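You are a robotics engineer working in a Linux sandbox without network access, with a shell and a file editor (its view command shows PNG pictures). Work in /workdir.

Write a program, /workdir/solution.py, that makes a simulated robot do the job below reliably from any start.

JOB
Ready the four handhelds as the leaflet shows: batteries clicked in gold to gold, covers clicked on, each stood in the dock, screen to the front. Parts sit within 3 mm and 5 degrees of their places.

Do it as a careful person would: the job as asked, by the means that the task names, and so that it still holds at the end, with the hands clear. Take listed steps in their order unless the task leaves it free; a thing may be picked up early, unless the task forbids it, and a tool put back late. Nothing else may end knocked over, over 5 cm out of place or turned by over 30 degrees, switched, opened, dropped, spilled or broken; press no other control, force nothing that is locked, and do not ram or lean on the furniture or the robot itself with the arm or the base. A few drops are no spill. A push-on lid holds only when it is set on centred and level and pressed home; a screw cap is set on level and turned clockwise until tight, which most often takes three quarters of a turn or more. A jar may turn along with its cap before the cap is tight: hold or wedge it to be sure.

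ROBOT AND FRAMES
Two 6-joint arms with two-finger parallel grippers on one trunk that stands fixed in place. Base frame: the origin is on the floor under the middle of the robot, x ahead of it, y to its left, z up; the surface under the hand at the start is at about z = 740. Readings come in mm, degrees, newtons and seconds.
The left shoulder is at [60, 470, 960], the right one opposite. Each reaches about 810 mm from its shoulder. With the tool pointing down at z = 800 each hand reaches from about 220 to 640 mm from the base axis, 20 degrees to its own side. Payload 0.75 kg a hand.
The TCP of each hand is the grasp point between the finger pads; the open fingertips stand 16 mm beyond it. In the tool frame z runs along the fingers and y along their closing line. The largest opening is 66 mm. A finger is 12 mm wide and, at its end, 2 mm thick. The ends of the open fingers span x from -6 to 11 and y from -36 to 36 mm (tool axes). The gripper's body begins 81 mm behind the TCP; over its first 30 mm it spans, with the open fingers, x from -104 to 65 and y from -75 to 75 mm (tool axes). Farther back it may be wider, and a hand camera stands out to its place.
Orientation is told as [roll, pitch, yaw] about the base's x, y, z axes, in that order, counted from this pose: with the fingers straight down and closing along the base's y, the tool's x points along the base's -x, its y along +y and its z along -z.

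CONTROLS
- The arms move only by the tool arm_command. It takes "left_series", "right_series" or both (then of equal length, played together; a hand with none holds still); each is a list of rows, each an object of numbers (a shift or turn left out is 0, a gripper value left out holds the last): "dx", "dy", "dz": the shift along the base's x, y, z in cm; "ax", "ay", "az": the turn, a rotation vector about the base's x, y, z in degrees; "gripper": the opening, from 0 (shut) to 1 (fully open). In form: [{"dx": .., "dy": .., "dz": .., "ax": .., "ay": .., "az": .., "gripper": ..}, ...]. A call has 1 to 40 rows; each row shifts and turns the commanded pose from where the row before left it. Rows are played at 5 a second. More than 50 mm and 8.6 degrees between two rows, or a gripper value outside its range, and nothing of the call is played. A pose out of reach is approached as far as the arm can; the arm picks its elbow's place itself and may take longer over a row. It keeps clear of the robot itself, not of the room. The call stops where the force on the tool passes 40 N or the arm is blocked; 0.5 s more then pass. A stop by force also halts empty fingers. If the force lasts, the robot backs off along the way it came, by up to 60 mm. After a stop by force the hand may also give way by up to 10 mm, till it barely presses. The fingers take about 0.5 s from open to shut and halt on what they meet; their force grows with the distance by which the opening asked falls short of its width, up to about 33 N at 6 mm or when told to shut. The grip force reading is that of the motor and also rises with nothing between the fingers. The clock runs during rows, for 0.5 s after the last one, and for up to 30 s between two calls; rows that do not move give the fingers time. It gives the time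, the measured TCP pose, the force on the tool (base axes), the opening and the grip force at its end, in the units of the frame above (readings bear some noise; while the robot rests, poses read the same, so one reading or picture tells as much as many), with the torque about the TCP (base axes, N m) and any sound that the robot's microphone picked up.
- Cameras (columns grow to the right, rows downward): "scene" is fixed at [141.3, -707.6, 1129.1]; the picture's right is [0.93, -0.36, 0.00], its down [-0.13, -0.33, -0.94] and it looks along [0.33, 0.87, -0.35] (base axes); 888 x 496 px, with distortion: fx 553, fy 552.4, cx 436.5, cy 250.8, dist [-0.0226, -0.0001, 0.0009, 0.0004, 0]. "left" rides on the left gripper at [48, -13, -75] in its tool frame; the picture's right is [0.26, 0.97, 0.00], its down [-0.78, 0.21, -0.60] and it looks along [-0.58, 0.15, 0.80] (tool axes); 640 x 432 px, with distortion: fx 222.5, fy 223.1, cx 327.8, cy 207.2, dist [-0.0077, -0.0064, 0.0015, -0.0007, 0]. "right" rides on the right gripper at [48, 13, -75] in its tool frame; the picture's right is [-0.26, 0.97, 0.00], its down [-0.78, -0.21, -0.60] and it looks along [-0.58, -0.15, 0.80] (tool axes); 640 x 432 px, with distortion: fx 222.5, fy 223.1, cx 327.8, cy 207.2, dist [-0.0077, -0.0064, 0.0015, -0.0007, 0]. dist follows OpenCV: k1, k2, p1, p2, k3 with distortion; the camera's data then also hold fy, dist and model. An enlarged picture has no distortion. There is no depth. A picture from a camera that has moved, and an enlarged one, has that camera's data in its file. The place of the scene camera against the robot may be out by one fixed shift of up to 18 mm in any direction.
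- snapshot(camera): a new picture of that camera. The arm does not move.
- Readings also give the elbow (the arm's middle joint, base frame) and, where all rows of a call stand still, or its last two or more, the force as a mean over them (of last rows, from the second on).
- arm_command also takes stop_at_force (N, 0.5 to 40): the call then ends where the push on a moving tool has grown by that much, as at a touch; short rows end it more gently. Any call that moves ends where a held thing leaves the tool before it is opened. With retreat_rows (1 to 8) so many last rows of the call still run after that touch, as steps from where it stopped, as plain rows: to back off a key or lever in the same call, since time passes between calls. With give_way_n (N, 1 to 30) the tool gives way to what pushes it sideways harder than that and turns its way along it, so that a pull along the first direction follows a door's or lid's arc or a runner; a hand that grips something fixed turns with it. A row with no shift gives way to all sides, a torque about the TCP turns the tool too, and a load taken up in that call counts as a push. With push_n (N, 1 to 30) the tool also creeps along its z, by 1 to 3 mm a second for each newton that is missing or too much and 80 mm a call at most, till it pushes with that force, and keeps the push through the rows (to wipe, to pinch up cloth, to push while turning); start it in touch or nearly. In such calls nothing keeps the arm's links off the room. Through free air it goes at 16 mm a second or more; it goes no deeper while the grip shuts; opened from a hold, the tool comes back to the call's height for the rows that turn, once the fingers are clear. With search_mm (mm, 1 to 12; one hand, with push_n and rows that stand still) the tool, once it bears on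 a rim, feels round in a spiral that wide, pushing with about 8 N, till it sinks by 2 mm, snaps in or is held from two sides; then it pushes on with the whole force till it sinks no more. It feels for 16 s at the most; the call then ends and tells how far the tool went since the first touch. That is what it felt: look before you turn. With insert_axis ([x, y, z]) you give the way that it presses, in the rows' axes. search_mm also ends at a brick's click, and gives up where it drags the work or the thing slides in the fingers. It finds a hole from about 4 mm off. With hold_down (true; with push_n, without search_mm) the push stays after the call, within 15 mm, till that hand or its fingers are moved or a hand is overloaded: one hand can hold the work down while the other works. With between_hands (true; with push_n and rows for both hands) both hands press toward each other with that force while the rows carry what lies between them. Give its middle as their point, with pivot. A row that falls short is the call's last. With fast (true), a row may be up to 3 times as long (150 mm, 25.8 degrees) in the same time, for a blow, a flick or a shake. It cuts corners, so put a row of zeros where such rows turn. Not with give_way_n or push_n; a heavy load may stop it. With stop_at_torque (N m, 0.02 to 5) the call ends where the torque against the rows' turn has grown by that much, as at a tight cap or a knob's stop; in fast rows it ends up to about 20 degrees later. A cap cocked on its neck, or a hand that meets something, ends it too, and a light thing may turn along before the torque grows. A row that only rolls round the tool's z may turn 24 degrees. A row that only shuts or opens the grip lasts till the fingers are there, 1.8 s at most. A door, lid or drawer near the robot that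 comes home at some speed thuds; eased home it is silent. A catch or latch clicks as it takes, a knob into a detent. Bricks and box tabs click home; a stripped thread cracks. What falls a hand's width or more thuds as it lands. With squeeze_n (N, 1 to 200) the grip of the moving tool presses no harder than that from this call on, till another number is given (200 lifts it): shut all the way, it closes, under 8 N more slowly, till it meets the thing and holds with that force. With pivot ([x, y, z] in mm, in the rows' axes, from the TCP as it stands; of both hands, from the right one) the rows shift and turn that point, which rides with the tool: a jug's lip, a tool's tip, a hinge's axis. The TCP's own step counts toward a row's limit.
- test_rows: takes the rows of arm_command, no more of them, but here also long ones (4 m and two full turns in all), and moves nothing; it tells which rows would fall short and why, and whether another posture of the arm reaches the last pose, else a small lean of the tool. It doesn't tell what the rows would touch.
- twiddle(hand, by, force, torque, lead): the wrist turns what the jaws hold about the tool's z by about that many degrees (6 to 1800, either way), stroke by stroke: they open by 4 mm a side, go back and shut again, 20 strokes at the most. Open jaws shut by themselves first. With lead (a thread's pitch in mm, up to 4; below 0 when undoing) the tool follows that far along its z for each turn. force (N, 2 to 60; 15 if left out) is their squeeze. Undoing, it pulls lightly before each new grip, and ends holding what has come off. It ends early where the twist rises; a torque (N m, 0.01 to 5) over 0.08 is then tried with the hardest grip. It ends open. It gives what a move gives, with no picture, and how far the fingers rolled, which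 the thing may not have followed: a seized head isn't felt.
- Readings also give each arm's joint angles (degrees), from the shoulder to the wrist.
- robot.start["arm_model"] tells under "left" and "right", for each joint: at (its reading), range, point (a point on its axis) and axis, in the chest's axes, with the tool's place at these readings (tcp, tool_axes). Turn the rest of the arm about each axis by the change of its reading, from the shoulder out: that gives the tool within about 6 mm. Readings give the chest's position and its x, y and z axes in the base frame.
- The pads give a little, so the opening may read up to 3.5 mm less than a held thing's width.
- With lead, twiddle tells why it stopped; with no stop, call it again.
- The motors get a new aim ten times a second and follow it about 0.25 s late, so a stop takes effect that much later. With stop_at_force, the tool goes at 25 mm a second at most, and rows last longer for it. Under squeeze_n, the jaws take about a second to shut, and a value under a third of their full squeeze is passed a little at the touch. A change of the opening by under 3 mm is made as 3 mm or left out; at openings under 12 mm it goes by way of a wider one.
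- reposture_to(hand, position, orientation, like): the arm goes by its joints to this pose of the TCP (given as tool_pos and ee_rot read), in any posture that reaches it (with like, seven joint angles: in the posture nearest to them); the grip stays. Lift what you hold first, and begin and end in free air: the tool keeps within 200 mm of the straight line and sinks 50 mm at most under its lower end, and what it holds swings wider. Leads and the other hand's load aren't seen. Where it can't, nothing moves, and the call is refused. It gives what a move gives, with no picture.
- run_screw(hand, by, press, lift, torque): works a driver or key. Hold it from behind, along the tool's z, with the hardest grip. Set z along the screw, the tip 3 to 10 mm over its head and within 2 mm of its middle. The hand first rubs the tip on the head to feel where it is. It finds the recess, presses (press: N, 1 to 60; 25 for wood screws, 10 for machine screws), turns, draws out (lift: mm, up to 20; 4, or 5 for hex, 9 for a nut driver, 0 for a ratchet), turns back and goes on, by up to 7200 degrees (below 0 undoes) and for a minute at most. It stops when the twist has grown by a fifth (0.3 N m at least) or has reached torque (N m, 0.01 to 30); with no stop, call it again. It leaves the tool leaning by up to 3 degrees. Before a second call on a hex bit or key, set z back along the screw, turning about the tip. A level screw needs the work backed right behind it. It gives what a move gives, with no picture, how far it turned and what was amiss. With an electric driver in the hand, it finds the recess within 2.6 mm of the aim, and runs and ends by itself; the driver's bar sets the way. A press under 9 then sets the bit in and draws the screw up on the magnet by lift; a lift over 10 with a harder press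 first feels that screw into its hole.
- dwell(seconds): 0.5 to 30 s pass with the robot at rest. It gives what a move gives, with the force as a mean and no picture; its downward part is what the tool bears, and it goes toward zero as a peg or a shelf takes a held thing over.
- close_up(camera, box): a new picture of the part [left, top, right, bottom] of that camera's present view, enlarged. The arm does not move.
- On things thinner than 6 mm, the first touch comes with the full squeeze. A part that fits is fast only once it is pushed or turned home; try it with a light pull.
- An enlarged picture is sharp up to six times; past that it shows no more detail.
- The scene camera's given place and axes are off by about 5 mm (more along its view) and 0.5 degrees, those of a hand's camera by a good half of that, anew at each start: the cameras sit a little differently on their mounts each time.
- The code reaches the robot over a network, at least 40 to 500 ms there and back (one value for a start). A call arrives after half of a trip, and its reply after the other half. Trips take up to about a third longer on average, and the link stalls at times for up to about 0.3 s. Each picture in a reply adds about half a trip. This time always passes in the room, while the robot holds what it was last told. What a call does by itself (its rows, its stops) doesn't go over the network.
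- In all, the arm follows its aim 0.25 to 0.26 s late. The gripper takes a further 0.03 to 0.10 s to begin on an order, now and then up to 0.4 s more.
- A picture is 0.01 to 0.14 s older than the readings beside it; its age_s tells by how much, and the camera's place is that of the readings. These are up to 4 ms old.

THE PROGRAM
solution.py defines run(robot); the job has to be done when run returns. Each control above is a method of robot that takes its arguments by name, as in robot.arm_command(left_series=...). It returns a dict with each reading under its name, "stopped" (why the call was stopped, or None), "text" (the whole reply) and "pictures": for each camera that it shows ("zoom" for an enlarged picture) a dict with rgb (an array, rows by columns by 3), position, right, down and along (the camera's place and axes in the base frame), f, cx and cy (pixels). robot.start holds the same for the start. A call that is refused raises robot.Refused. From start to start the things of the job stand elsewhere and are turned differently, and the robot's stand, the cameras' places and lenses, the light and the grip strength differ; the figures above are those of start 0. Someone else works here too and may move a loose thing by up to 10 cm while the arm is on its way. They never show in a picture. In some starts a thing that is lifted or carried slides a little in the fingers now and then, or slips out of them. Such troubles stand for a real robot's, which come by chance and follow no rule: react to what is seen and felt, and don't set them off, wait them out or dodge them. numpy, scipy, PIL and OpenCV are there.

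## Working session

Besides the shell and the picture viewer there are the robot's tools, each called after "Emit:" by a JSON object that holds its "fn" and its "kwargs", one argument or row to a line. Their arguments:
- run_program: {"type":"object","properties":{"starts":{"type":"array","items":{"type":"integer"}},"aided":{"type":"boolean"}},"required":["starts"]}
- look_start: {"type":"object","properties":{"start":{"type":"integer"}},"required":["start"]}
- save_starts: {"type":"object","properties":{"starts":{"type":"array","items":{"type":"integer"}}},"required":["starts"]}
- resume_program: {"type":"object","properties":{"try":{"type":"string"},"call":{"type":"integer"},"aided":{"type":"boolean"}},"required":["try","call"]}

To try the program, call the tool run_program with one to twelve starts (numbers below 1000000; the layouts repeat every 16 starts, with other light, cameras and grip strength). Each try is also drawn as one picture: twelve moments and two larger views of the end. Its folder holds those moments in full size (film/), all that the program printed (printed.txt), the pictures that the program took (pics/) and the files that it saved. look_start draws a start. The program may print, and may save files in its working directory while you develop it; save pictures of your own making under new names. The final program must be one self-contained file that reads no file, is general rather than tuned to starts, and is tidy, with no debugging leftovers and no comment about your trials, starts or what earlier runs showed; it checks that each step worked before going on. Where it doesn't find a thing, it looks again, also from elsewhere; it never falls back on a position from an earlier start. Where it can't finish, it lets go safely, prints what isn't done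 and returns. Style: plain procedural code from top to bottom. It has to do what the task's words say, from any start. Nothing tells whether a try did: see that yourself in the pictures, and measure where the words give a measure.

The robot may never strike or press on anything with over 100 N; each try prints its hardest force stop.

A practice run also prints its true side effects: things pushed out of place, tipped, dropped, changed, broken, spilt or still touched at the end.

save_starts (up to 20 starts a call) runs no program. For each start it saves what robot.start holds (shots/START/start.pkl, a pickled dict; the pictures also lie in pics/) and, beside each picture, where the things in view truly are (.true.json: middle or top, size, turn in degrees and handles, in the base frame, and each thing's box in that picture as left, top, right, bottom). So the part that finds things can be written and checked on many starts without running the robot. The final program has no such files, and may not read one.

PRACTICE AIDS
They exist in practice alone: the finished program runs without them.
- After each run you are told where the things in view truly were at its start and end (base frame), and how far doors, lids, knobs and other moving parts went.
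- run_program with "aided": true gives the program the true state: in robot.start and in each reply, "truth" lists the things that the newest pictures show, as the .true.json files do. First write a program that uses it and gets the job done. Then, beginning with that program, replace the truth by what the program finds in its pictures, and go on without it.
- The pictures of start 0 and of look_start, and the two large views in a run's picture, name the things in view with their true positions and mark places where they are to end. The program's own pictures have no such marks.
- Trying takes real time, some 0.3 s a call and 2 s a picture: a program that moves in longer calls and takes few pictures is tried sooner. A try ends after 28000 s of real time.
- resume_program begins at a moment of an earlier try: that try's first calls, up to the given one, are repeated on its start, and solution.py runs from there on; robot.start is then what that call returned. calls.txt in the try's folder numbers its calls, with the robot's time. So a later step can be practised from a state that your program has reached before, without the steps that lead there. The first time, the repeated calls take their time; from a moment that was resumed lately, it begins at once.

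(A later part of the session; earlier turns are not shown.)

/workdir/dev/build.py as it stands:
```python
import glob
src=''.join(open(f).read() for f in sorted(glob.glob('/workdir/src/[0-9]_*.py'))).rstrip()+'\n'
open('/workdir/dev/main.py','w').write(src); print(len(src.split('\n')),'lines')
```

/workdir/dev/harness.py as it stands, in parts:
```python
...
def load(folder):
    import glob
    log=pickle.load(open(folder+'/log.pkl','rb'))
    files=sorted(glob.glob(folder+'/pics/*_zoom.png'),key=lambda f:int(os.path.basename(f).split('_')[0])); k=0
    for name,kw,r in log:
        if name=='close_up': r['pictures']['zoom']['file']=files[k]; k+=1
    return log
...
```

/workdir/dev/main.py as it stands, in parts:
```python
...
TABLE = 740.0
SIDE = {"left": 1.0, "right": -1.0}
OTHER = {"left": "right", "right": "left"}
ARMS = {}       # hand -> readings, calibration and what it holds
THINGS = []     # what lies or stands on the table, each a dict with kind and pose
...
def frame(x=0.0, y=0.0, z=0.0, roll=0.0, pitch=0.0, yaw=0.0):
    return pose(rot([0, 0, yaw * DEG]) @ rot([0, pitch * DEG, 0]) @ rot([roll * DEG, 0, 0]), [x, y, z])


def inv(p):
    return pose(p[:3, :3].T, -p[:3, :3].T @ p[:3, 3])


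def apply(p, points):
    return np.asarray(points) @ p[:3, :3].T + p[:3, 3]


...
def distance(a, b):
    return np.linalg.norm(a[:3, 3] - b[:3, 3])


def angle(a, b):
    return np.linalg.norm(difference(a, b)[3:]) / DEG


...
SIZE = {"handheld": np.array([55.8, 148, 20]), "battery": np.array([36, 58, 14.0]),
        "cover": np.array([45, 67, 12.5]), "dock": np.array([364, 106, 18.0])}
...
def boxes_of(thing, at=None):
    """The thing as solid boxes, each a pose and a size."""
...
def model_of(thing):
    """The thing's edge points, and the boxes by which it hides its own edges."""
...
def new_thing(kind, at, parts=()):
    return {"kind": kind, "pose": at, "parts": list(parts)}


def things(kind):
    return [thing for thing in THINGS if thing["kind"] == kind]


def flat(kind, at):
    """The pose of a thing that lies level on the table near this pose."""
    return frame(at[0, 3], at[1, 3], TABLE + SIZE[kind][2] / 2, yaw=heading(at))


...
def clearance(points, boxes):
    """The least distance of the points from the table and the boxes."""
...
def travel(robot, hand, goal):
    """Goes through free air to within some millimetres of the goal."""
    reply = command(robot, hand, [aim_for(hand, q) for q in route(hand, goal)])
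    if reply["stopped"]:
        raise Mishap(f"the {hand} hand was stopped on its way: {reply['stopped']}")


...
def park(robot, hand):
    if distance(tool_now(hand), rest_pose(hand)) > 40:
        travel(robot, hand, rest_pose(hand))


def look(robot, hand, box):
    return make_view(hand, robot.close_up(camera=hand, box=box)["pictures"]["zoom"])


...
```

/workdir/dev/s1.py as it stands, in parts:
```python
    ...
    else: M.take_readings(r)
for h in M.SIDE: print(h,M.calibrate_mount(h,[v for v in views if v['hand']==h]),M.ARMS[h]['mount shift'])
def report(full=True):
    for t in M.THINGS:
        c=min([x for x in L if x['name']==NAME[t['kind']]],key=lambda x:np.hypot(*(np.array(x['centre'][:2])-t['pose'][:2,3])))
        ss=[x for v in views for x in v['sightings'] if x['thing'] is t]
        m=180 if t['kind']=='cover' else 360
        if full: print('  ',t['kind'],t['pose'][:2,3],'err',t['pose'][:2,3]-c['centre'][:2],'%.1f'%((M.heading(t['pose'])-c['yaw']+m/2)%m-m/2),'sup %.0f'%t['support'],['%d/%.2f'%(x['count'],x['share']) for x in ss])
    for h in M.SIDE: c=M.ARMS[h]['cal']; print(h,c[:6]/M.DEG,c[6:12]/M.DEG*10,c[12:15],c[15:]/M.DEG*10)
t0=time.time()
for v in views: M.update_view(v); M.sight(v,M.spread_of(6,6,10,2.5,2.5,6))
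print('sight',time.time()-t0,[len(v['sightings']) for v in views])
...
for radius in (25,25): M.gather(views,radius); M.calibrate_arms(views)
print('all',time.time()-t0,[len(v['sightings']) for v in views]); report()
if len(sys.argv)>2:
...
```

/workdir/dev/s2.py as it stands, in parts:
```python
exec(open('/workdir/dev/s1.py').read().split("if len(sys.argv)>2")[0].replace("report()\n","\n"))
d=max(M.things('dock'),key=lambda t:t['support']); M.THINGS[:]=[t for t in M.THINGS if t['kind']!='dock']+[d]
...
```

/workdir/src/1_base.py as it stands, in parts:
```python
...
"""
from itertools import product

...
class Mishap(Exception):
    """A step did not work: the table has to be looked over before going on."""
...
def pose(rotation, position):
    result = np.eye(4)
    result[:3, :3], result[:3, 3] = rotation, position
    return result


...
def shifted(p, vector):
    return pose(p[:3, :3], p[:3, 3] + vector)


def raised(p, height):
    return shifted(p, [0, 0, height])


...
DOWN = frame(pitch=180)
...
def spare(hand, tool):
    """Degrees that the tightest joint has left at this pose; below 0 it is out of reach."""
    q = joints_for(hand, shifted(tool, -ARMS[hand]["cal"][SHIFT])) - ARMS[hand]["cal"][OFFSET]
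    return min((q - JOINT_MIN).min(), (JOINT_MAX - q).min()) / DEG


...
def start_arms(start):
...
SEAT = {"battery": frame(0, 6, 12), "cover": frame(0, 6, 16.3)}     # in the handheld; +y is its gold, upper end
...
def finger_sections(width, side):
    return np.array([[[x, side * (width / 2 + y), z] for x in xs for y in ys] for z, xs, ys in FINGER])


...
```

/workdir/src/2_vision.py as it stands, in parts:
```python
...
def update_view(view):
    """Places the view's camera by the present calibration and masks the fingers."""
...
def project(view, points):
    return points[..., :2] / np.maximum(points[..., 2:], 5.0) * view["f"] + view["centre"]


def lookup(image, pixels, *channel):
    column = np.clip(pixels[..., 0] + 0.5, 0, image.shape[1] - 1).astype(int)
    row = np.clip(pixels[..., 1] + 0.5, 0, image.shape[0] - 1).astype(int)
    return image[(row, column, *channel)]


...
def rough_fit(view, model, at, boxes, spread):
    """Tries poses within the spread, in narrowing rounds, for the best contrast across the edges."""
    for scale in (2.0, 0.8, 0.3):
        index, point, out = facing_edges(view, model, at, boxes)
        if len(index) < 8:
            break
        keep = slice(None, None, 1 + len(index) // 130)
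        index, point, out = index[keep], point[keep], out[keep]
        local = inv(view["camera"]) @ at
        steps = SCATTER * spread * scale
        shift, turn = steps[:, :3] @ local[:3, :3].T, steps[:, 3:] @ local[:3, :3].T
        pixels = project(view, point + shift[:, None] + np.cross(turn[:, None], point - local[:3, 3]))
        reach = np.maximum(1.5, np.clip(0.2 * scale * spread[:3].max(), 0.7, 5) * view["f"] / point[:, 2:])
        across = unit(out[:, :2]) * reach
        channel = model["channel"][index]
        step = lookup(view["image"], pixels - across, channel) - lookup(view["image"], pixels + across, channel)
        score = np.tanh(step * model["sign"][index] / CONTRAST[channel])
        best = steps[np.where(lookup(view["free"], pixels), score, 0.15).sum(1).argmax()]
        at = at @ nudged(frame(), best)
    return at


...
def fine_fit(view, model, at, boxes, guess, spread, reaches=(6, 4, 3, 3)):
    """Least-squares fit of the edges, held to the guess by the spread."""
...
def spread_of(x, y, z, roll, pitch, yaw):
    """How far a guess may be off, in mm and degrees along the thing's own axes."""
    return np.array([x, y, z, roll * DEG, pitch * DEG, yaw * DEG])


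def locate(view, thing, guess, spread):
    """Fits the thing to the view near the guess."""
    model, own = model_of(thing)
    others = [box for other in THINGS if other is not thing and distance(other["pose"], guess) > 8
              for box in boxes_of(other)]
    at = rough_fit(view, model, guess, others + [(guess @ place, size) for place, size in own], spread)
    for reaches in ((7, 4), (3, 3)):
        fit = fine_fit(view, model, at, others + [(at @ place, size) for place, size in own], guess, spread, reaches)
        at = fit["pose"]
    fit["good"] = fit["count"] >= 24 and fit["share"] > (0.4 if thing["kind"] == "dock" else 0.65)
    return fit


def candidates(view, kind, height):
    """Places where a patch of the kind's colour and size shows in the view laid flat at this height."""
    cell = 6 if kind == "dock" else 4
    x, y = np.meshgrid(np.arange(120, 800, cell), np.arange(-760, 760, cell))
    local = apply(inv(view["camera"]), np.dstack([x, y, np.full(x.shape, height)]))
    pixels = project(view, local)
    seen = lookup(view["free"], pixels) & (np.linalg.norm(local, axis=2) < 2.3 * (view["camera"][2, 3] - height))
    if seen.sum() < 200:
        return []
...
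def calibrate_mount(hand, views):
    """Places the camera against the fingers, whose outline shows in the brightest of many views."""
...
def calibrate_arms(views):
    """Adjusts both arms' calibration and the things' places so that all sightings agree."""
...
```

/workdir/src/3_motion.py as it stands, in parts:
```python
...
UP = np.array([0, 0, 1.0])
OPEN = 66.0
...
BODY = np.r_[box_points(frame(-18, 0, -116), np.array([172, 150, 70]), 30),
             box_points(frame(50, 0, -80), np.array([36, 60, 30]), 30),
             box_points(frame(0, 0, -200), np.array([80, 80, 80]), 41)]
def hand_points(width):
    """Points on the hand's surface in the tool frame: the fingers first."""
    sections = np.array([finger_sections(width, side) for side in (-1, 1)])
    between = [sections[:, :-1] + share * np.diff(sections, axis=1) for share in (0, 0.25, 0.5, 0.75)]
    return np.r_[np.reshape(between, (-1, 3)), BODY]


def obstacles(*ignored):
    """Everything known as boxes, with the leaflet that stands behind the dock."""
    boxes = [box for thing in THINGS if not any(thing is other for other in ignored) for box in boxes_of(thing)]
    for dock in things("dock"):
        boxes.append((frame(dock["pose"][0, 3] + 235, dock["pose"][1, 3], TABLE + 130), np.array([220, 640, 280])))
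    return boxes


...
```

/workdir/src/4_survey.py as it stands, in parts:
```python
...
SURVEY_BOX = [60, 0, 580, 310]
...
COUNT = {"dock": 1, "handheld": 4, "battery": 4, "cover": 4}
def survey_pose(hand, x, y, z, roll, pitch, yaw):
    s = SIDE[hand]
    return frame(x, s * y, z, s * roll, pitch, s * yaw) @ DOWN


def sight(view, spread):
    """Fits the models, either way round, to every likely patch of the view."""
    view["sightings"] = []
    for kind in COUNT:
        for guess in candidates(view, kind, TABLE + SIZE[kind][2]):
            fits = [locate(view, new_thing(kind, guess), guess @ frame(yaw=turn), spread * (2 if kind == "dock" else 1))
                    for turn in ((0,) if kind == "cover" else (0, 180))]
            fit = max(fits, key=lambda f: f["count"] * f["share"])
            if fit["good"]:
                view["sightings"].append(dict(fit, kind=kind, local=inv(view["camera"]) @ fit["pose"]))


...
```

View /tmp/m.png

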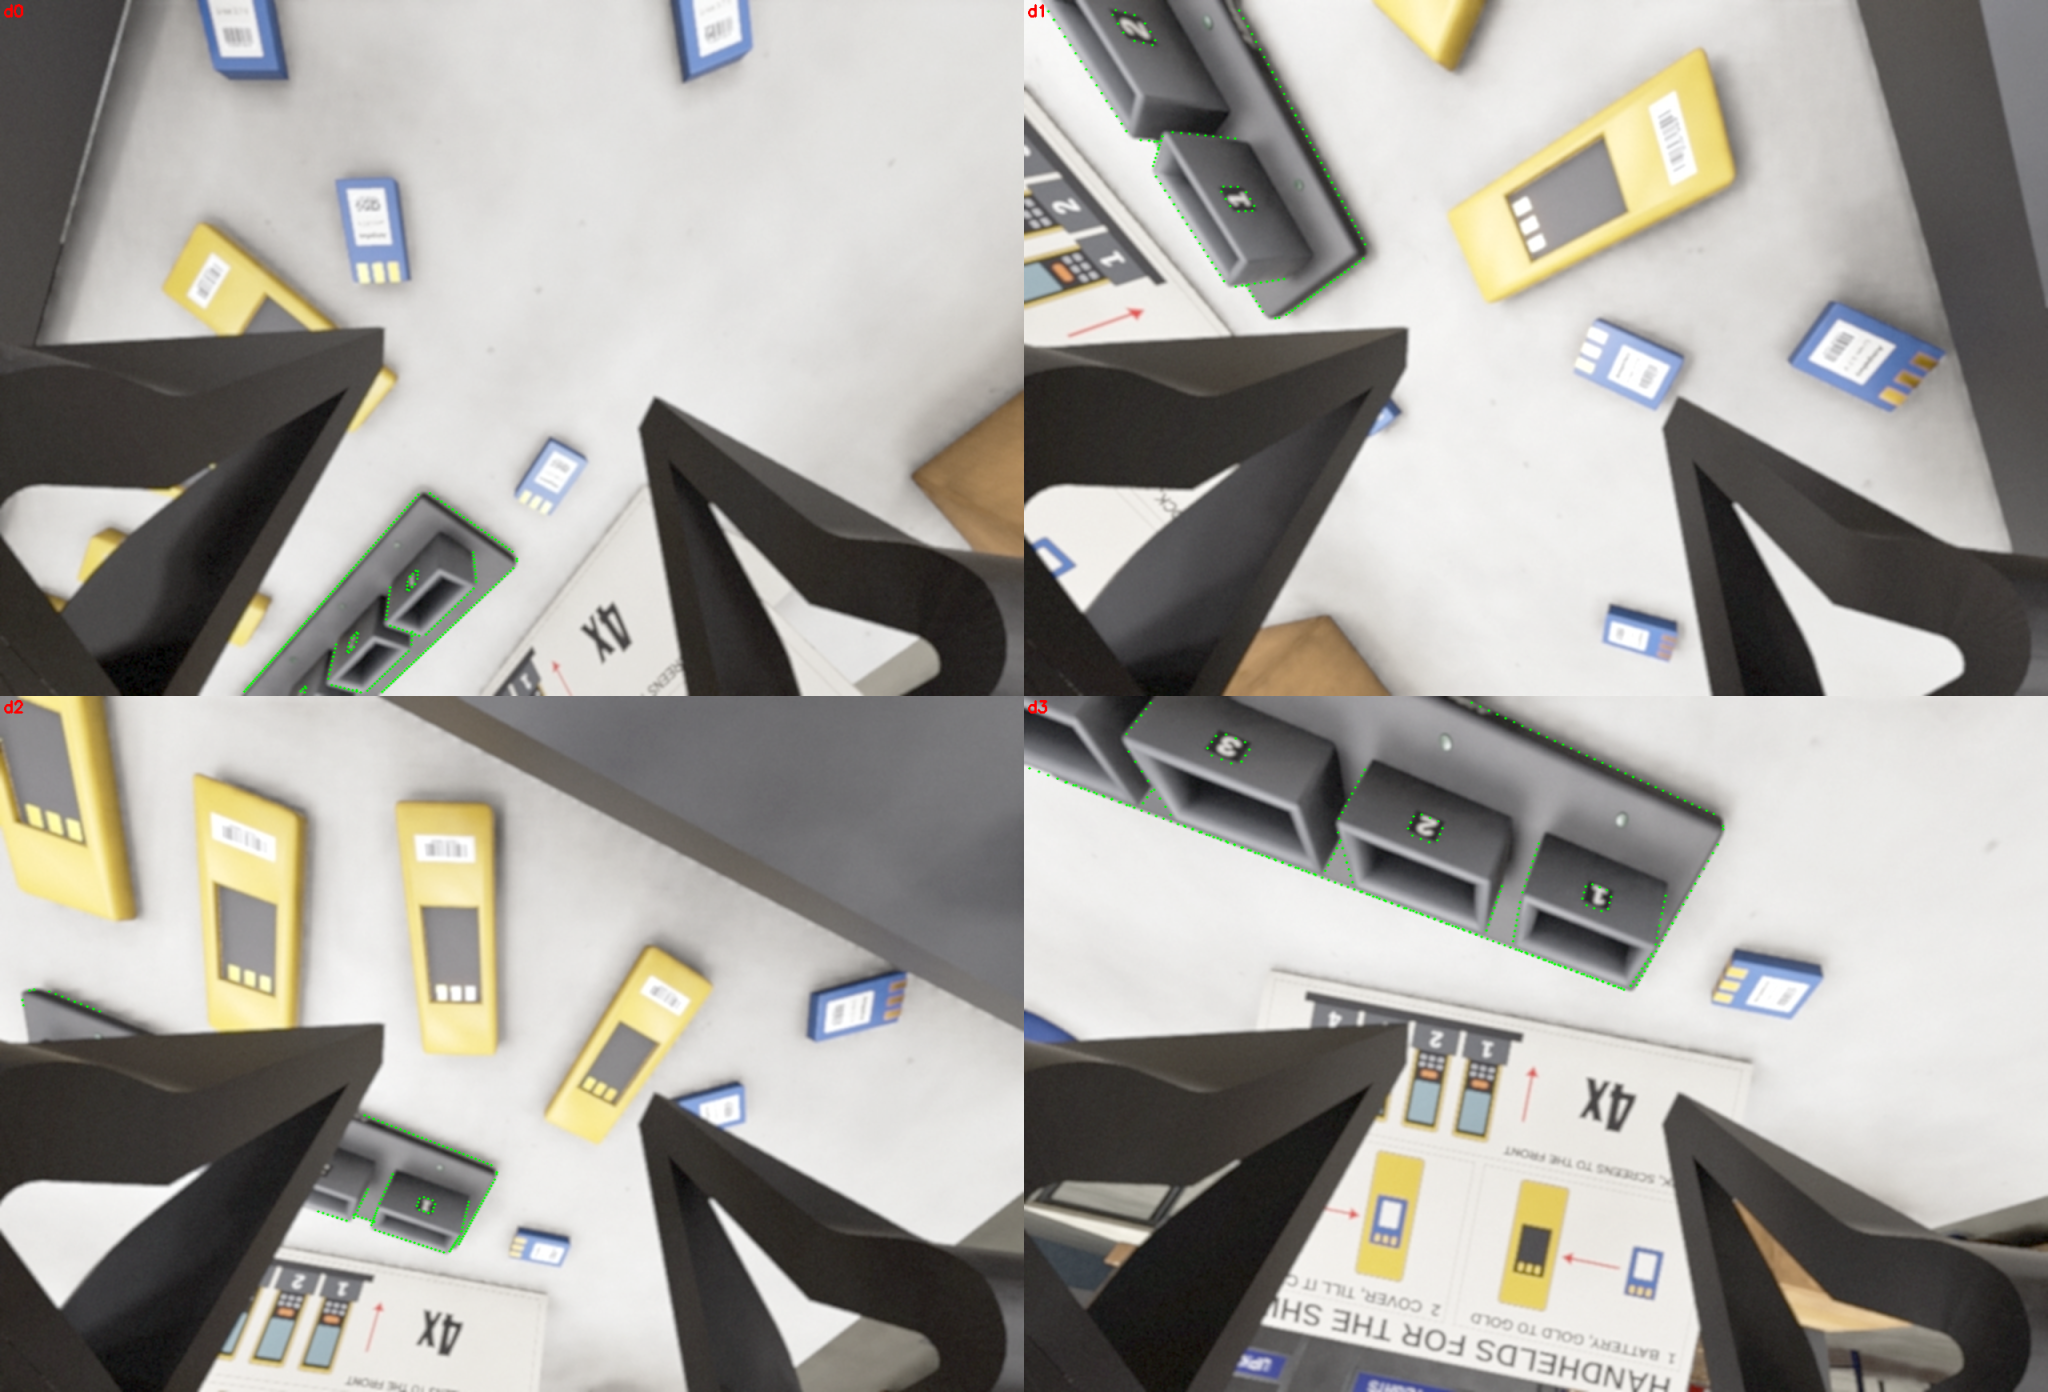

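```bash
cd /workdir && python3 - <<'E'
s=open('src/2_vision.py').read()
old=s[s.index('def locate(view'):s.index('def candidates(')]
new='''def locate(view, thing, guess, spread):
    """Fits the thing to the view near the guess."""
    model, own = model_of(thing)
    others = [box for other in THINGS if other is not thing and distance(other["pose"], guess) > 8
              for box in boxes_of(other)]
    at = rough_fit(view, model, guess, others + [(guess @ place, size) for place, size in own], spread)
    for reaches in ((7, 4), (3, 3)):
        fit = fine_fit(view, model, at, others + [(at @ place, size) for place, size in own], guess, spread, reaches)
        at = fit["pose"]
    fit["good"] = fit["count"] >= 24 and fit["share"] > (0.45 if thing["kind"] == "dock" else 0.65)
    fit["merit"] = fit["count"] * fit["share"] ** 2 * fit["good"]
    return fit


'''
s=s.replace(old,new)
s=s.replace('''        if len(index) < 8:
            break
        keep''','''        if lookup(view["free"], project(view, point)).sum() < 8:
            break
        keep''')
open('src/2_vision.py','w').write(s)
s=open('src/4_survey.py').read()
s=s[:s.index('def sight(')]+'''def sighting_of(view, thing, fit):
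    return {"thing": thing, "local": inv(view["camera"]) @ fit["pose"], "info": fit["info"], "merit": fit["merit"]}


def sight(view, spread):
    """Fits the models, either way round, to every likely patch of the view."""
    view["sightings"] = []
    for kind in COUNT:
        for guess in candidates(view, kind, TABLE + SIZE[kind][2]):
            thing = new_thing(kind, guess)
            fits = [locate(view, thing, guess @ frame(yaw=turn), spread * (2 if kind == "dock" else 1))
                    for turn in ((0,) if kind == "cover" else (0, 180))]
            fit = max(fits, key=lambda f: f["merit"])
            if fit["good"]:
                view["sightings"].append(sighting_of(view, thing, fit))


def gather(views, radius):
    """Makes one thing of the sightings that lie within the radius of a better one."""
    THINGS.clear()
    for view, sighting in sorted([(v, s) for v in views for s in v["sightings"]], key=lambda pair: -pair[1]["merit"]):
        kind = sighting["thing"]["kind"]
        seen = flat(kind, view["camera"] @ sighting["local"])
        near = [thing for thing in things(kind) if distance(thing["pose"], seen) < radius]
        if not near:
            THINGS.append(new_thing(kind, seen))
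        sighting["thing"] = (near or THINGS[-1:])[0]
        if angle(sighting["thing"]["pose"], seen) > 90:
            sighting["local"] = sighting["local"] @ frame(yaw=180)


def confirm(views):
    """Tries every supposed thing, either way round, on all views and keeps those that are borne out best."""
    supposed = [dict(thing, pose=thing["pose"] @ frame(yaw=turn)) for thing in THINGS
                for turn in ((0,) if thing["kind"] == "cover" else (0, 180))]
    THINGS.clear()
    trials = [(thing, [locate(view, thing, thing["pose"], spread_of(3, 3, 2, 0.5, 0.5, 1.5)) for view in views])
              for thing in supposed]
    for view in views:
        view["sightings"] = []
    for thing, fits in sorted(trials, key=lambda trial: -sum(fit["merit"] for fit in trial[1])):
        taken = [box for other in THINGS for box in boxes_of(other)]
        if (max(fit["merit"] for fit in fits) > 30 and len(things(thing["kind"])) < COUNT[thing["kind"]]
                and clearance(apply(thing["pose"], [[0, 0, 0]]), taken) > 0):
            THINGS.append(thing)
            for view, fit in zip(views, fits):
                view["sightings"] += [sighting_of(view, thing, fit)] if fit["good"] else []


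def take_views(robot, poses):
    views = []
    for hand in SIDE:
        park(robot, OTHER[hand])
        for numbers in poses:
            travel(robot, hand, survey_pose(hand, *numbers))
            views.append(look(robot, hand, SURVEY_BOX))
    return views


def first_survey(views):
    """Finds the things and, by them, calibrates the arms."""
    for hand in SIDE:
        calibrate_mount(hand, [view for view in views if view["hand"] == hand])
    for view in views:
        update_view(view)
        sight(view, spread_of(6, 6, 10, 2.5, 2.5, 6))
    for radius in (0, 35, 25):
        gather(views, radius)
        calibrate_arms(views)
    confirm(views)
    calibrate_arms(views)


'''
open('src/4_survey.py','w').write(s)
s=open('dev/s1.py').read()
a=s.index("for h in M.SIDE: print(h,M.calibrate_mount"); b=s.index('def report')
s=s[:a]+s[b:]
a=s.index('for v in views: M.update_view(v); M.sight'); b=s.index("print('all'")
s=s[:a]+'M.first_survey(views)\n'+s[b:]
s=s.replace("'sup %.0f'%t['support'],['%d/%.2f'%(x['count'],x['share']) for x in ss]","[int(x['merit']) for x in ss]").replace("c[15:]/M.DEG*10)","c[15:]/M.DEG*10,M.ARMS[h]['mount shift'])")
open('dev/s1.py','w').write(s)
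E
python3 dev/build.py; cd dev; for s in 0 3 8; do python3 s1.py ../runs/017_start$s > /tmp/o$s & done; wait;  for s in 10 12 13; do python3 s1.py ../runs/017_start$s > /tmp/o$s & done; wait; cat /tmp/o{0,3,8,10,12,13}
```

```text
839 lines
all 22.806633949279785 [3, 6, 8, 5, 7, 5, 3, 1, 1, 6, 4, 6, 3, 5]
   handheld [393.1 277.8] err [4.1 1.8] -0.1 [63, 136, 141, 113, 111, 80, 95]
   handheld [368.9 189.4] err [3.9 0.4] -0.3 [115, 88, 85, 137, 137, 16, 128]
   handheld [376.5  77.5] err [ 3.5 -0.5] -0.1 [75, 109, 157, 31, 49, 45, 35, 158]
   cover [ 359.  -267.7] err [ 3.  -2.7] 0.2 [116, 125, 88, 156, 87]
   cover [ 508.3 -153.3] err [ 4.3 -2.3] -0.4 [88, 127, 121, 65, 156]
   cover [ 343.  -123.9] err [ 3.  -0.9] -0.4 [115, 80, 25, 116, 156]
   handheld [354.6 -26.7] err [ 3.6 -0.7] -0.3 [31, 81, 79, 64, 89, 94]
   dock [592. 170.] err [4. 0.] 0.4 [26, 69, 60, 42, 72, 36, 21, 31]
   battery [406.2 399.9] err [4.2 1.9] -0.5 [69, 61, 50, 38]
   cover [ 603.6 -192.7] err [ 5.6 -2.7] -0.1 [103, 64]
   battery [360. 625.] err [4. 3.] -0.1 [55, 67]
   battery [573.9 604. ] err [5.9 4. ] 0.3 [65, 39]
   battery [688.2 439.7] err [7.2 1.7] 0.2 [44, 45]
left [-0.4  0.6 -0.4  1.2 -0.5  0.6] [ 0.  -0.4 -1.3 -2.8 -4.1  0. ] [-2.   4.5 -0.4] [-1.7  0.3  1.9] [-1.5 -1.5 -0.9]
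right [-1.  -0.  -0.1  2.3  0.9 -0.1] [ 0.  -0.  -1.3 -2.9 -4.1  0. ] [ 2.  -4.5 -1.9] [-0.1 -2.6 -0.5] [-4.6 -3.4 -1.3]
all 22.471863985061646 [4, 4, 6, 4, 8, 4, 5, 3, 3, 8, 7, 7, 3, 5]
   dock [538.3  -3.1] err [ 4.3 -0.1] -0.3 [76, 108, 131, 65, 37, 62, 106]
   handheld [309.  142.9] err [3.  1.9] -0.4 [29, 98, 175, 58, 72, 132]
   cover [ 271.8 -295.2] err [ 2.8 -2.2] 0.2 [130, 31, 156, 150, 96]
   handheld [325.3 -69. ] err [3.3 0. ] 0.4 [142, 137, 30, 31, 159, 61]
   handheld [ 358.1 -158.3] err [ 4.1 -0.3] -0.1 [75, 151, 24, 60, 110, 129]
   cover [ 343.2 -397.3] err [ 3.2 -2.3] -0.1 [109, 150, 156, 35, 60]
   cover [ 434.5 -326.5] err [ 3.5 -1.5] -0.2 [87, 81, 138, 94, 68]
   handheld [342.7  22.2] err [3.7 1.2] 0.2 [42, 65, 84, 50, 92, 63]
   battery [433.1 274.3] err [4.1 1.3] 0.3 [26, 99, 82, 77, 28, 63]
   battery [563.2 465. ] err [4.2 2. ] 0.0 [89, 91, 75, 69, 17]
   battery [286.6 272.2] err [3.6 2.2] 0.3 [80, 19, 30, 99, 87]
   battery [348.7 494.8] err [3.7 2.8] 0.2 [91, 56, 42, 50, 25]
   cover [ 526.9 -252.7] err [ 4.9 -1.7] -0.3 [37, 88, 20, 86]
left [ 0.5 -0.   0.3 -2.1 -0.6  1.1] [ 0.   0.  -1.2 -2.5 -3.8 -0. ] [ 0.9 -0.  -1. ] [ 0.3 -1.  -1.4] [-3.5  1.9 -2.6]
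right [ 0.6  0.5 -0.3 -1.7  0.   1.1] [ 0.   0.  -1.3 -3.4 -4.1 -0. ] [-0.9  0.   1.3] [ 2.2  0.8 -0.7] [ 2.  -2.9 -0.7]
all 21.01409101486206 [4, 4, 4, 5, 6, 2, 5, 4, 2, 6, 6, 8, 3, 6]
   dock [479.3  -8.8] err [ 4.3 -2.8] 0.1 [33, 73, 83, 44, 159, 28, 74, 112, 107, 99, 36]
   cover [ 421.5 -255.7] err [ 5.5 -3.7] 0.2 [57, 88, 122, 156, 156, 46, 99]
   handheld [302.8 229.7] err [ 3.8 -2.3] 0.3 [149, 94, 54, 179, 110, 109]
   cover [ 270.2 -360.3] err [ 5.2 -4.3] -0.0 [147, 156, 156, 153]
   handheld [316.5 -38. ] err [ 4.5 -3. ] -0.0 [115, 103, 24, 204, 148]
   handheld [276.   88.5] err [ 4.  -2.5] -0.0 [20, 163, 70, 147, 155]
   cover [ 396.7 -368.1] err [ 5.7 -4.1] -0.3 [65, 156, 150, 156, 25]
   cover [ 247.1 -245.5] err [ 5.1 -4.5] 0.5 [92, 142, 149, 156]
   handheld [ 268.1 -146.5] err [ 4.1 -3.5] 0.2 [100, 113, 44, 163, 81]
   battery [319.7 323.1] err [ 3.7 -0.9] 0.6 [61, 25, 52, 59, 22, 65]
   battery [520.3 250.9] err [ 4.3 -1.1] -0.7 [55, 45, 31]
   battery [412.2 532.5] err [ 3.2 -0.5] -0.0 [54, 50]
   battery [207.7 375. ] err [ 2.7 -1. ] -0.2 [48, 35]
left [-1.2  0.1  0.   3.5  1.3  4.3] [ 0.  -0.4 -1.1 -4.  -3.3 -0. ] [ 4.5  1.9 -1. ] [ 1.3 -0.3 -1.6] [ 0.1  2.4 -1.2]
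right [-0.1  0.  -0.  -0.4 -2.2  0.3] [ 0.   0.1 -1.2 -4.8 -3.9 -0. ] [-4.6 -1.9 -2.6] [ 2.5 -2.4  0.9] [ 1.4 -1.7 -4. ]
all 21.880071878433228 [1, 2, 5, 5, 8, 2, 6, 5, 5, 9, 7, 7, 3, 5]
   cover [ 282.8 -297.3] err [-6.2 -1.3] -0.6 [120, 144, 150, 118, 150, 156]
   handheld [ 291.8 -214.8] err [-6.2 -0.8] -0.3 [56, 108, 165, 104, 28, 189, 182]
   handheld [303.9  69.3] err [-4.1  0.3] -0.4 [63, 33, 219, 95, 24, 150, 181]
   cover [ 315.3 -390.3] err [-6.7 -2.3] -0.6 [92, 119, 156, 156, 78, 97]
   handheld [ 345.8 -134.3] err [-5.2 -1.3] -0.7 [66, 150, 34, 83, 135, 141]
   dock [512.1 -99.2] err [-4.9 -2.2] -0.7 [61, 83, 74, 68, 17, 128, 134]
   handheld [346. -39.] err [-4. -1.] -1.0 [90, 75, 116, 64, 36, 72, 89]
   cover [ 464.  -487.8] err [-7.  -3.8] -0.6 [53, 156, 156, 62]
   battery [382.2 372.4] err [-1.8  1.4] -0.3 [96, 94, 60, 45, 75]
   battery [430.3 175.6] err [-2.7 -0.4] -1.0 [87, 77, 75, 57, 43]
   cover [ 564.5 -358. ] err [-5.5 -4. ] -0.0 [90, 30, 138]
   battery [268.  201.3] err [-3.   1.3] -0.7 [62, 36, 77, 69]
   battery [615.6 249.9] err [-1.4 -1.1] 0.4 [41, 50, 20]
left [ 0.4 -0.1  0.3 -0.1 -0.9 -5.8] [ 0.   0.  -1.1 -4.2 -3.2 -0. ] [-4.5  2.5 -1.7] [ 0.8  1.1 -2.5] [-0.4  1.7  1.9]
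right [-0.9  0.1  0.1  2.   4.1 -2.7] [ 0.  -0.2 -1.2 -5.3 -3.5 -0. ] [ 4.5 -2.4 -1.2] [ 1.5 -1.9  1.7] [-2.6  3.2 -4.1]
all 24.0159010887146 [4, 6, 6, 4, 5, 7, 3, 2, 3, 7, 4, 6, 8, 4]
   cover [ 427.  -164.5] err [ 8.  -3.5] -0.5 [33, 94, 133, 144, 153, 156, 156, 128]
   cover [ 434.4 -274.7] err [ 6.4 -4.7] -0.3 [76, 48, 156, 156, 144, 112, 156]
   handheld [438.5  66.2] err [10.5 -2.8] -1.2 [104, 162, 160, 120, 34, 35, 78, 145]
   handheld [462.1 167.5] err [12.1 -2.5] -0.4 [41, 33, 122, 121, 127, 148, 34, 27, 93]
   handheld [445.6 268.5] err [13.6 -1.5] -0.9 [51, 135, 114, 176, 56, 81, 118]
   handheld [419.9 -51.9] err [ 8.9 -2.9] -0.9 [91, 49, 58, 95, 92, 101, 73, 50, 70]
   dock [654.6  96.8] err [11.6 -5.2] -0.5 [50, 21, 57, 73, 110, 51, 63, 57, 108]
   cover [ 630.3 -282.5] err [ 8.3 -6.5] -1.2 [62, 27, 28, 106]
   cover [ 651.2 -186.5] err [ 8.2 -6.5] -0.7 [153, 65]
   battery [477.2 609.1] err [17.2  1.1] 0.3 [57, 63]
   battery [573.9 414.9] err [15.9 -2.1] 0.2 [65, 44]
   battery [376.9 590.7] err [16.9  1.7] -0.1 [59, 18]
left [ 0.7  0.3 -0.6 -1.2 -5.3 -2.2] [ 0.   0.1 -1.3 -1.5 -3.7  0. ] [-9.3  2.7 -3.7] [-2.5 -1.3  0.4] [ 4.4 -1.1 -3.8]
right [-1.6  0.1  0.2  2.8  1.9  4.3] [ 0.  -0.1 -1.2 -3.6 -4.1  0. ] [ 9.3 -2.6 -0.3] [ 2.6  0.7 -0.6] [ 1.7 -1.7 -2.6]
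all 23.595487117767334 [4, 5, 7, 7, 7, 5, 4, 3, 4, 8, 6, 7, 5, 3]
   handheld [ 373.7 -184.1] err [-1.3 -1.1] 0.2 [32, 169, 108, 121, 89, 165, 152, 50]
   handheld [376.  164.9] err [-1.   0.9] 0.2 [107, 82, 99, 104, 190, 61, 42, 120]
   cover [ 327.9 -304.1] err [-1.1 -2.1] 0.1 [156, 156, 143, 156, 144]
   handheld [394.8 -71.8] err [-1.2  0.2] 0.1 [39, 32, 32, 136, 97, 135, 163, 82, 31]
   handheld [390.5  33.4] err [-1.5  0.4] -0.2 [95, 86, 94, 54, 56, 111, 24, 50, 46, 110]
   cover [ 381.7 -441. ] err [-0.3 -3. ] -0.2 [78, 125, 156, 156, 82, 46]
   dock [592.8 -51.9] err [-0.2  0.1] 0.1 [68, 16, 98, 61, 49, 117, 99]
   battery [384.6 248.2] err [-1.4  2.2] 0.4 [69, 91, 76, 102, 84]
   cover [ 524.  -289.1] err [ 0.  -2.1] 0.0 [137, 56, 156]
   battery [321.4 404.7] err [-1.6  2.7] 0.4 [99, 79, 77, 12, 48]
   battery [404.2 413.3] err [-1.8  2.3] -0.1 [34, 104, 73, 57]
   cover [ 596.3 -396.9] err [ 1.3 -2.9] 0.1 [105, 153]
   battery [617.5 339.3] err [-0.5  3.3] 0.1 [67, 59, 45]
left [-0.4  0.3 -0.3  1.1  1.3 -0. ] [ 0.   0.  -1.2 -2.7 -2.8 -0. ] [-0.5  3.4 -1.1] [-2.6  3.5 -1.8] [-3.2  0.2  4.8]
right [-0.3  0.4 -0.1  1.1  1.3 -1.8] [ 0.  -0.2 -1.2 -2.6 -3.5 -0. ] [ 0.6 -3.4  1.2] [ 0.4 -0.4 -0.5] [ 3.7 -5.1 -1.2]
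```

```bash
cd /workdir && cat > src/5_plan.py <<'E'
# ---------------------------------------------------------------- planning grasps

HOVER = 45.0
TIP_DEPTH = {"battery": 1.0, "cover": -2.0, "handheld": -3.5}     # lowest fingertip, from the thing's middle
HALF_TURN = frame(yaw=180)


def opening_for(thing):
    return min(OPEN, SIZE[thing["kind"]][0] + 20)


def grasp_on(kind, along, lean, flip):
    """The tool in the thing's frame, closing across its width; a positive lean lifts the camera over it."""
    tool = frame(0, along, yaw=-90 if flip else 90) @ frame(pitch=lean) @ DOWN @ frame(-3, 0, -11)
    return raised(tool, TIP_DEPTH[kind] - apply(tool, finger_sections(0, 1)[0])[:, 2].min())


def part_grasps(kind):
    """Grasps of a battery or cover, each with a cost for its lean and for being off the middle."""
    return [(grasp_on(kind, along, lean, flip), (lean / (13 if lean > 0 else 10)) ** 2 + abs(along) / 2)
            for along in (0, -12, 12) for lean in (0, -10, 10, -20, 20, -28, 30, -36) for flip in (False, True)]


def strain(hand, tool, thing, *near, back=UP):
    """A cost for having the open hand there: for joints near their limits and for tight gaps."""
    room = min(spare(hand, tool), spare(hand, shifted(tool, back * HOVER)) + 3)
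    if room < 3:
        return np.inf
    points = apply(tool, hand_points(opening_for(thing)))
    fingers, body = points[:-len(BODY)], points[-len(BODY):]
    finger_gap, body_gap = clearance(fingers, obstacles(thing, *near)), clearance(body, obstacles(thing))
    if finger_gap < 2 or body_gap < 5:
        return np.inf
    return max(0, 22 - room) / 4 + max(0, 6 - finger_gap) + max(0, 20 - body_gap) / 3


def strains(thing, at, grasps, *near):
    """The strain of every grasp for either hand, with the thing at this pose."""
    return np.array([[strain(hand, at @ grasp, thing, *near) + cost / 2 for grasp, cost in grasps] for hand in SIDE])


def cheapest(costs, grasps):
    row, column = np.unravel_index(costs.argmin(), costs.shape)
    return costs[row, column], list(SIDE)[row], grasps[column][0]


def seats(kind):
    return [SEAT[kind], SEAT[kind] @ HALF_TURN] if kind == "cover" else [SEAT[kind]]


def rests(kind, handheld):
    """Where a part can lie crosswise on a handheld, to be taken up afresh."""
    top = [raised(SEAT[part], SIZE[part][2] / 2) for part in handheld["parts"]] or [frame(0, -48, 10)]
    return [raised(top[-1], SIZE[kind][2] / 2) @ frame(yaw=turn) for turn in (-90, 90)]


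def plan_part(kind):
    """The next move of a part, as hand, grasp, part, handheld and the place on it: its seat or a rest on the way."""
    grasps, parts = part_grasps(kind), things(kind)
    needy = [handheld for handheld in things("handheld") if kind not in handheld["parts"]]
    takes = [strains(part, part["pose"], grasps, part.get("on")) for part in parts]
    puts = [[(strains(parts[0], handheld["pose"] @ seat, grasps, handheld), handheld, seat) for seat in seats(kind)]
            for handheld in needy]
    stops = [(strains(parts[0], handheld["pose"] @ rest, grasps, handheld), handheld, rest)
             for handheld in things("handheld") for rest in rests(kind, handheld)]
    moves = {}
    for (i, part), j in product(enumerate(parts), range(len(needy))):
        options = []
        for put, handheld, seat in puts[j]:
            cost, hand, grasp = cheapest(takes[i] + put, grasps)
            options.append((cost, (hand, grasp, part, handheld, seat)))
            for stop, other, rest in [] if part.get("on") else stops:
                cost, hand, grasp = cheapest(takes[i] + stop, grasps)
                cost += 0.5 * (stop + put).min() + 6 + 6 * (kind not in other["parts"]) + 50 * (other is handheld)
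                options.append((cost, (hand, grasp, part, other, rest)))
        moves[i, j] = min(options, key=lambda option: option[0])
    count = min(len(parts), len(needy))
    pairs = min((list(zip(some, others)) for some in permutations(range(len(parts)), count)
                 for others in combinations(range(len(needy)), count)),
                key=lambda pairs: sum(min(moves[pair][0], 1000) for pair in pairs))
    cost, move = min((moves[pair] for pair in pairs), key=lambda option: option[0] - 100 * bool(option[1][2].get("on")))
    if not np.isfinite(cost):
        raise Mishap(f"no {kind} can be brought to a handheld")
    return move


E
sed -i 's/^from itertools import product/from itertools import combinations, permutations, product/' src/1_base.py
python3 - <<'E'
s=open('/workdir/src/3_motion.py').read()
s=s.replace('''        boxes.append((frame(dock["pose"][0, 3] + 235, dock["pose"][1, 3], TABLE + 130), np.array([220, 640, 280])))''',
'''        foot = frame(dock["pose"][0, 3] + 115, dock["pose"][1, 3], TABLE, pitch=15)
        boxes.append((foot @ frame(50, 0, 140), np.array([100, 620, 280])))''')
open('/workdir/src/3_motion.py','w').write(s)
E
python3 dev/build.py; cat > dev/p1.py <<'E'
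from harness import *
LL=pickle.load(open('/workdir/dev/layouts.pkl','rb'))
KIND={'handheld':'handheld','battery':'battery','battery cover':'cover','charging dock':'dock'}
def setup(s):
    M.start_arms(pickle.load(open('/workdir/shots/0/start.pkl','rb'))); M.THINGS.clear()
    for t in LL[s]:
        if t['name'] in KIND: k=KIND[t['name']]; M.THINGS.append(M.new_thing(k,M.flat(k,M.frame(*t['centre'],yaw=t['yaw']))))
def lean(g): return np.degrees(np.arcsin(g[2,0]))
def drop(t): M.THINGS[:]=[x for x in M.THINGS if x is not t]
if __name__=='__main__':
  for s in range(16):
    setup(s); out=[]; t0=time.time()
    for kind in ('battery','cover'):
        while M.things(kind):
            try: hand,g,part,hh,place=M.plan_part(kind)
            except M.Mishap as e: out.append(str(e)); break
            seat=abs(place[0,0])>.5
            out.append('%s%s%+.0f(%.0f,%.0f)'%(hand[0].upper(),'' if seat else '*',lean(g),M.spare(hand,part['pose']@g),M.spare(hand,hh['pose']@place@g)))
            if seat: hh['parts'].append(kind); drop(part)
            else: part['pose']=hh['pose']@place; part['on']=hh
        out.append('|')
    print(s,*out,'%.1fs'%(time.time()-t0))
E
cd dev; python3 p1.py
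```

```text
926 lines
0 L-0(27,38) L-0(25,26) L-0(21,25) no battery can be brought to a handheld | R-0(28,21) R*-0(33,23) L+10(20,39) R*-0(17,23) L+10(20,26) R+20(16,5) | 7.1s
1 L-0(34,33) L+10(25,35) L+10(25,23) L*+10(22,27) R-0(30,38) | R-0(30,29) R-0(33,38) R+10(26,12) R*+10(30,23) L-0(21,33) | 7.8s
2 L-0(34,38) L-0(26,22) L-0(20,30) L*-0(24,23) R-0(20,33) | R-0(31,33) R-10(22,21) R*-0(28,20) L-0(23,30) R*-0(29,20) L-0(23,38) | 7.8s
3 L-0(25,22) L-0(20,37) L+10(33,7) L*-0(35,22) R+10(23,30) | R-0(23,30) R-0(33,38) R+10(31,17) R*+10(33,23) L-0(22,37) | 7.1s
4 L-0(34,37) L+10(31,40) L-10(29,25) L*+10(20,29) R+10(24,34) | R-0(30,38) R+10(34,19) R*+10(35,24) L-0(29,30) R*+10(38,24) L-0(29,37) | 8.0s
5 L-0(33,38) L-0(25,34) L+10(30,22) L*+10(28,24) R-0(24,36) | R-0(32,23) R-0(32,35) R+10(33,5) R*-0(22,24) L+10(24,34) | 7.4s
6 L-0(29,34) L-0(26,30) L+10(26,14) L*+20(11,23) R-0(24,33) | R-0(33,23) R-0(26,33) R+10(33,13) R*-0(24,24) L+10(18,39) | 7.4s
7 L-0(29,36) L-0(36,21) L+10(29,8) L*-0(29,23) R+10(24,30) | R-0(24,38) R+10(23,34) R+10(29,20) R*+10(31,24) L-0(23,36) | 7.6s
8 L-0(25,37) L-0(21,29) L+10(20,17) L*+10(39,23) R-0(28,34) | R-0(35,26) R-0(26,34) R+10(25,10) R*-0(20,27) L+10(23,40) | 7.3s
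9 L-0(23,36) L-0(32,22) L+10(30,12) L*-0(24,22) R+10(21,41) | R-0(32,33) R-0(22,31) R+10(18,17) R*+10(26,21) L-0(22,36) | 8.0s
10 L-0(29,31) L+10(32,11) L*-0(26,32) R+10(16,41) no battery can be brought to a handheld | R-0(34,30) R+10(29,27) R+10(30,31) R-20(19,12) | 6.8s
11 L-0(25,38) L-0(23,31) L-0(34,15) L*-10(26,23) R-0(28,33) | R-0(32,26) R-0(24,33) R+10(26,3) R*-0(26,28) L-10(23,29) | 7.8s
12 L-0(33,38) L-0(26,27) L+10(32,23) L-20(13,10) | R-0(35,18) R*-0(29,18) L+20(3,28) R*-10(13,25) L+20(3,26) no cover can be brought to a handheld | 6.3s
13 L-0(27,35) L+10(11,23) L*-0(33,20) R+10(14,26) L*+10(28,26) R+10(14,27) | R-0(23,22) R-0(25,37) R+10(24,10) R*-0(23,25) L+20(10,22) | 6.9s
14 L-0(36,37) L-0(22,26) L+10(20,24) no battery can be brought to a handheld | R-0(28,30) R+10(24,19) R*+10(28,24) L-0(22,26) R*+10(40,24) L-0(22,34) | 7.4s
15 L-0(24,35) L+10(24,28) L*-0(22,27) R+10(24,40) L+20(10,12) | R-0(25,31) R-0(36,31) R+10(21,19) R*+10(28,24) L-0(26,35) | 8.0s
```

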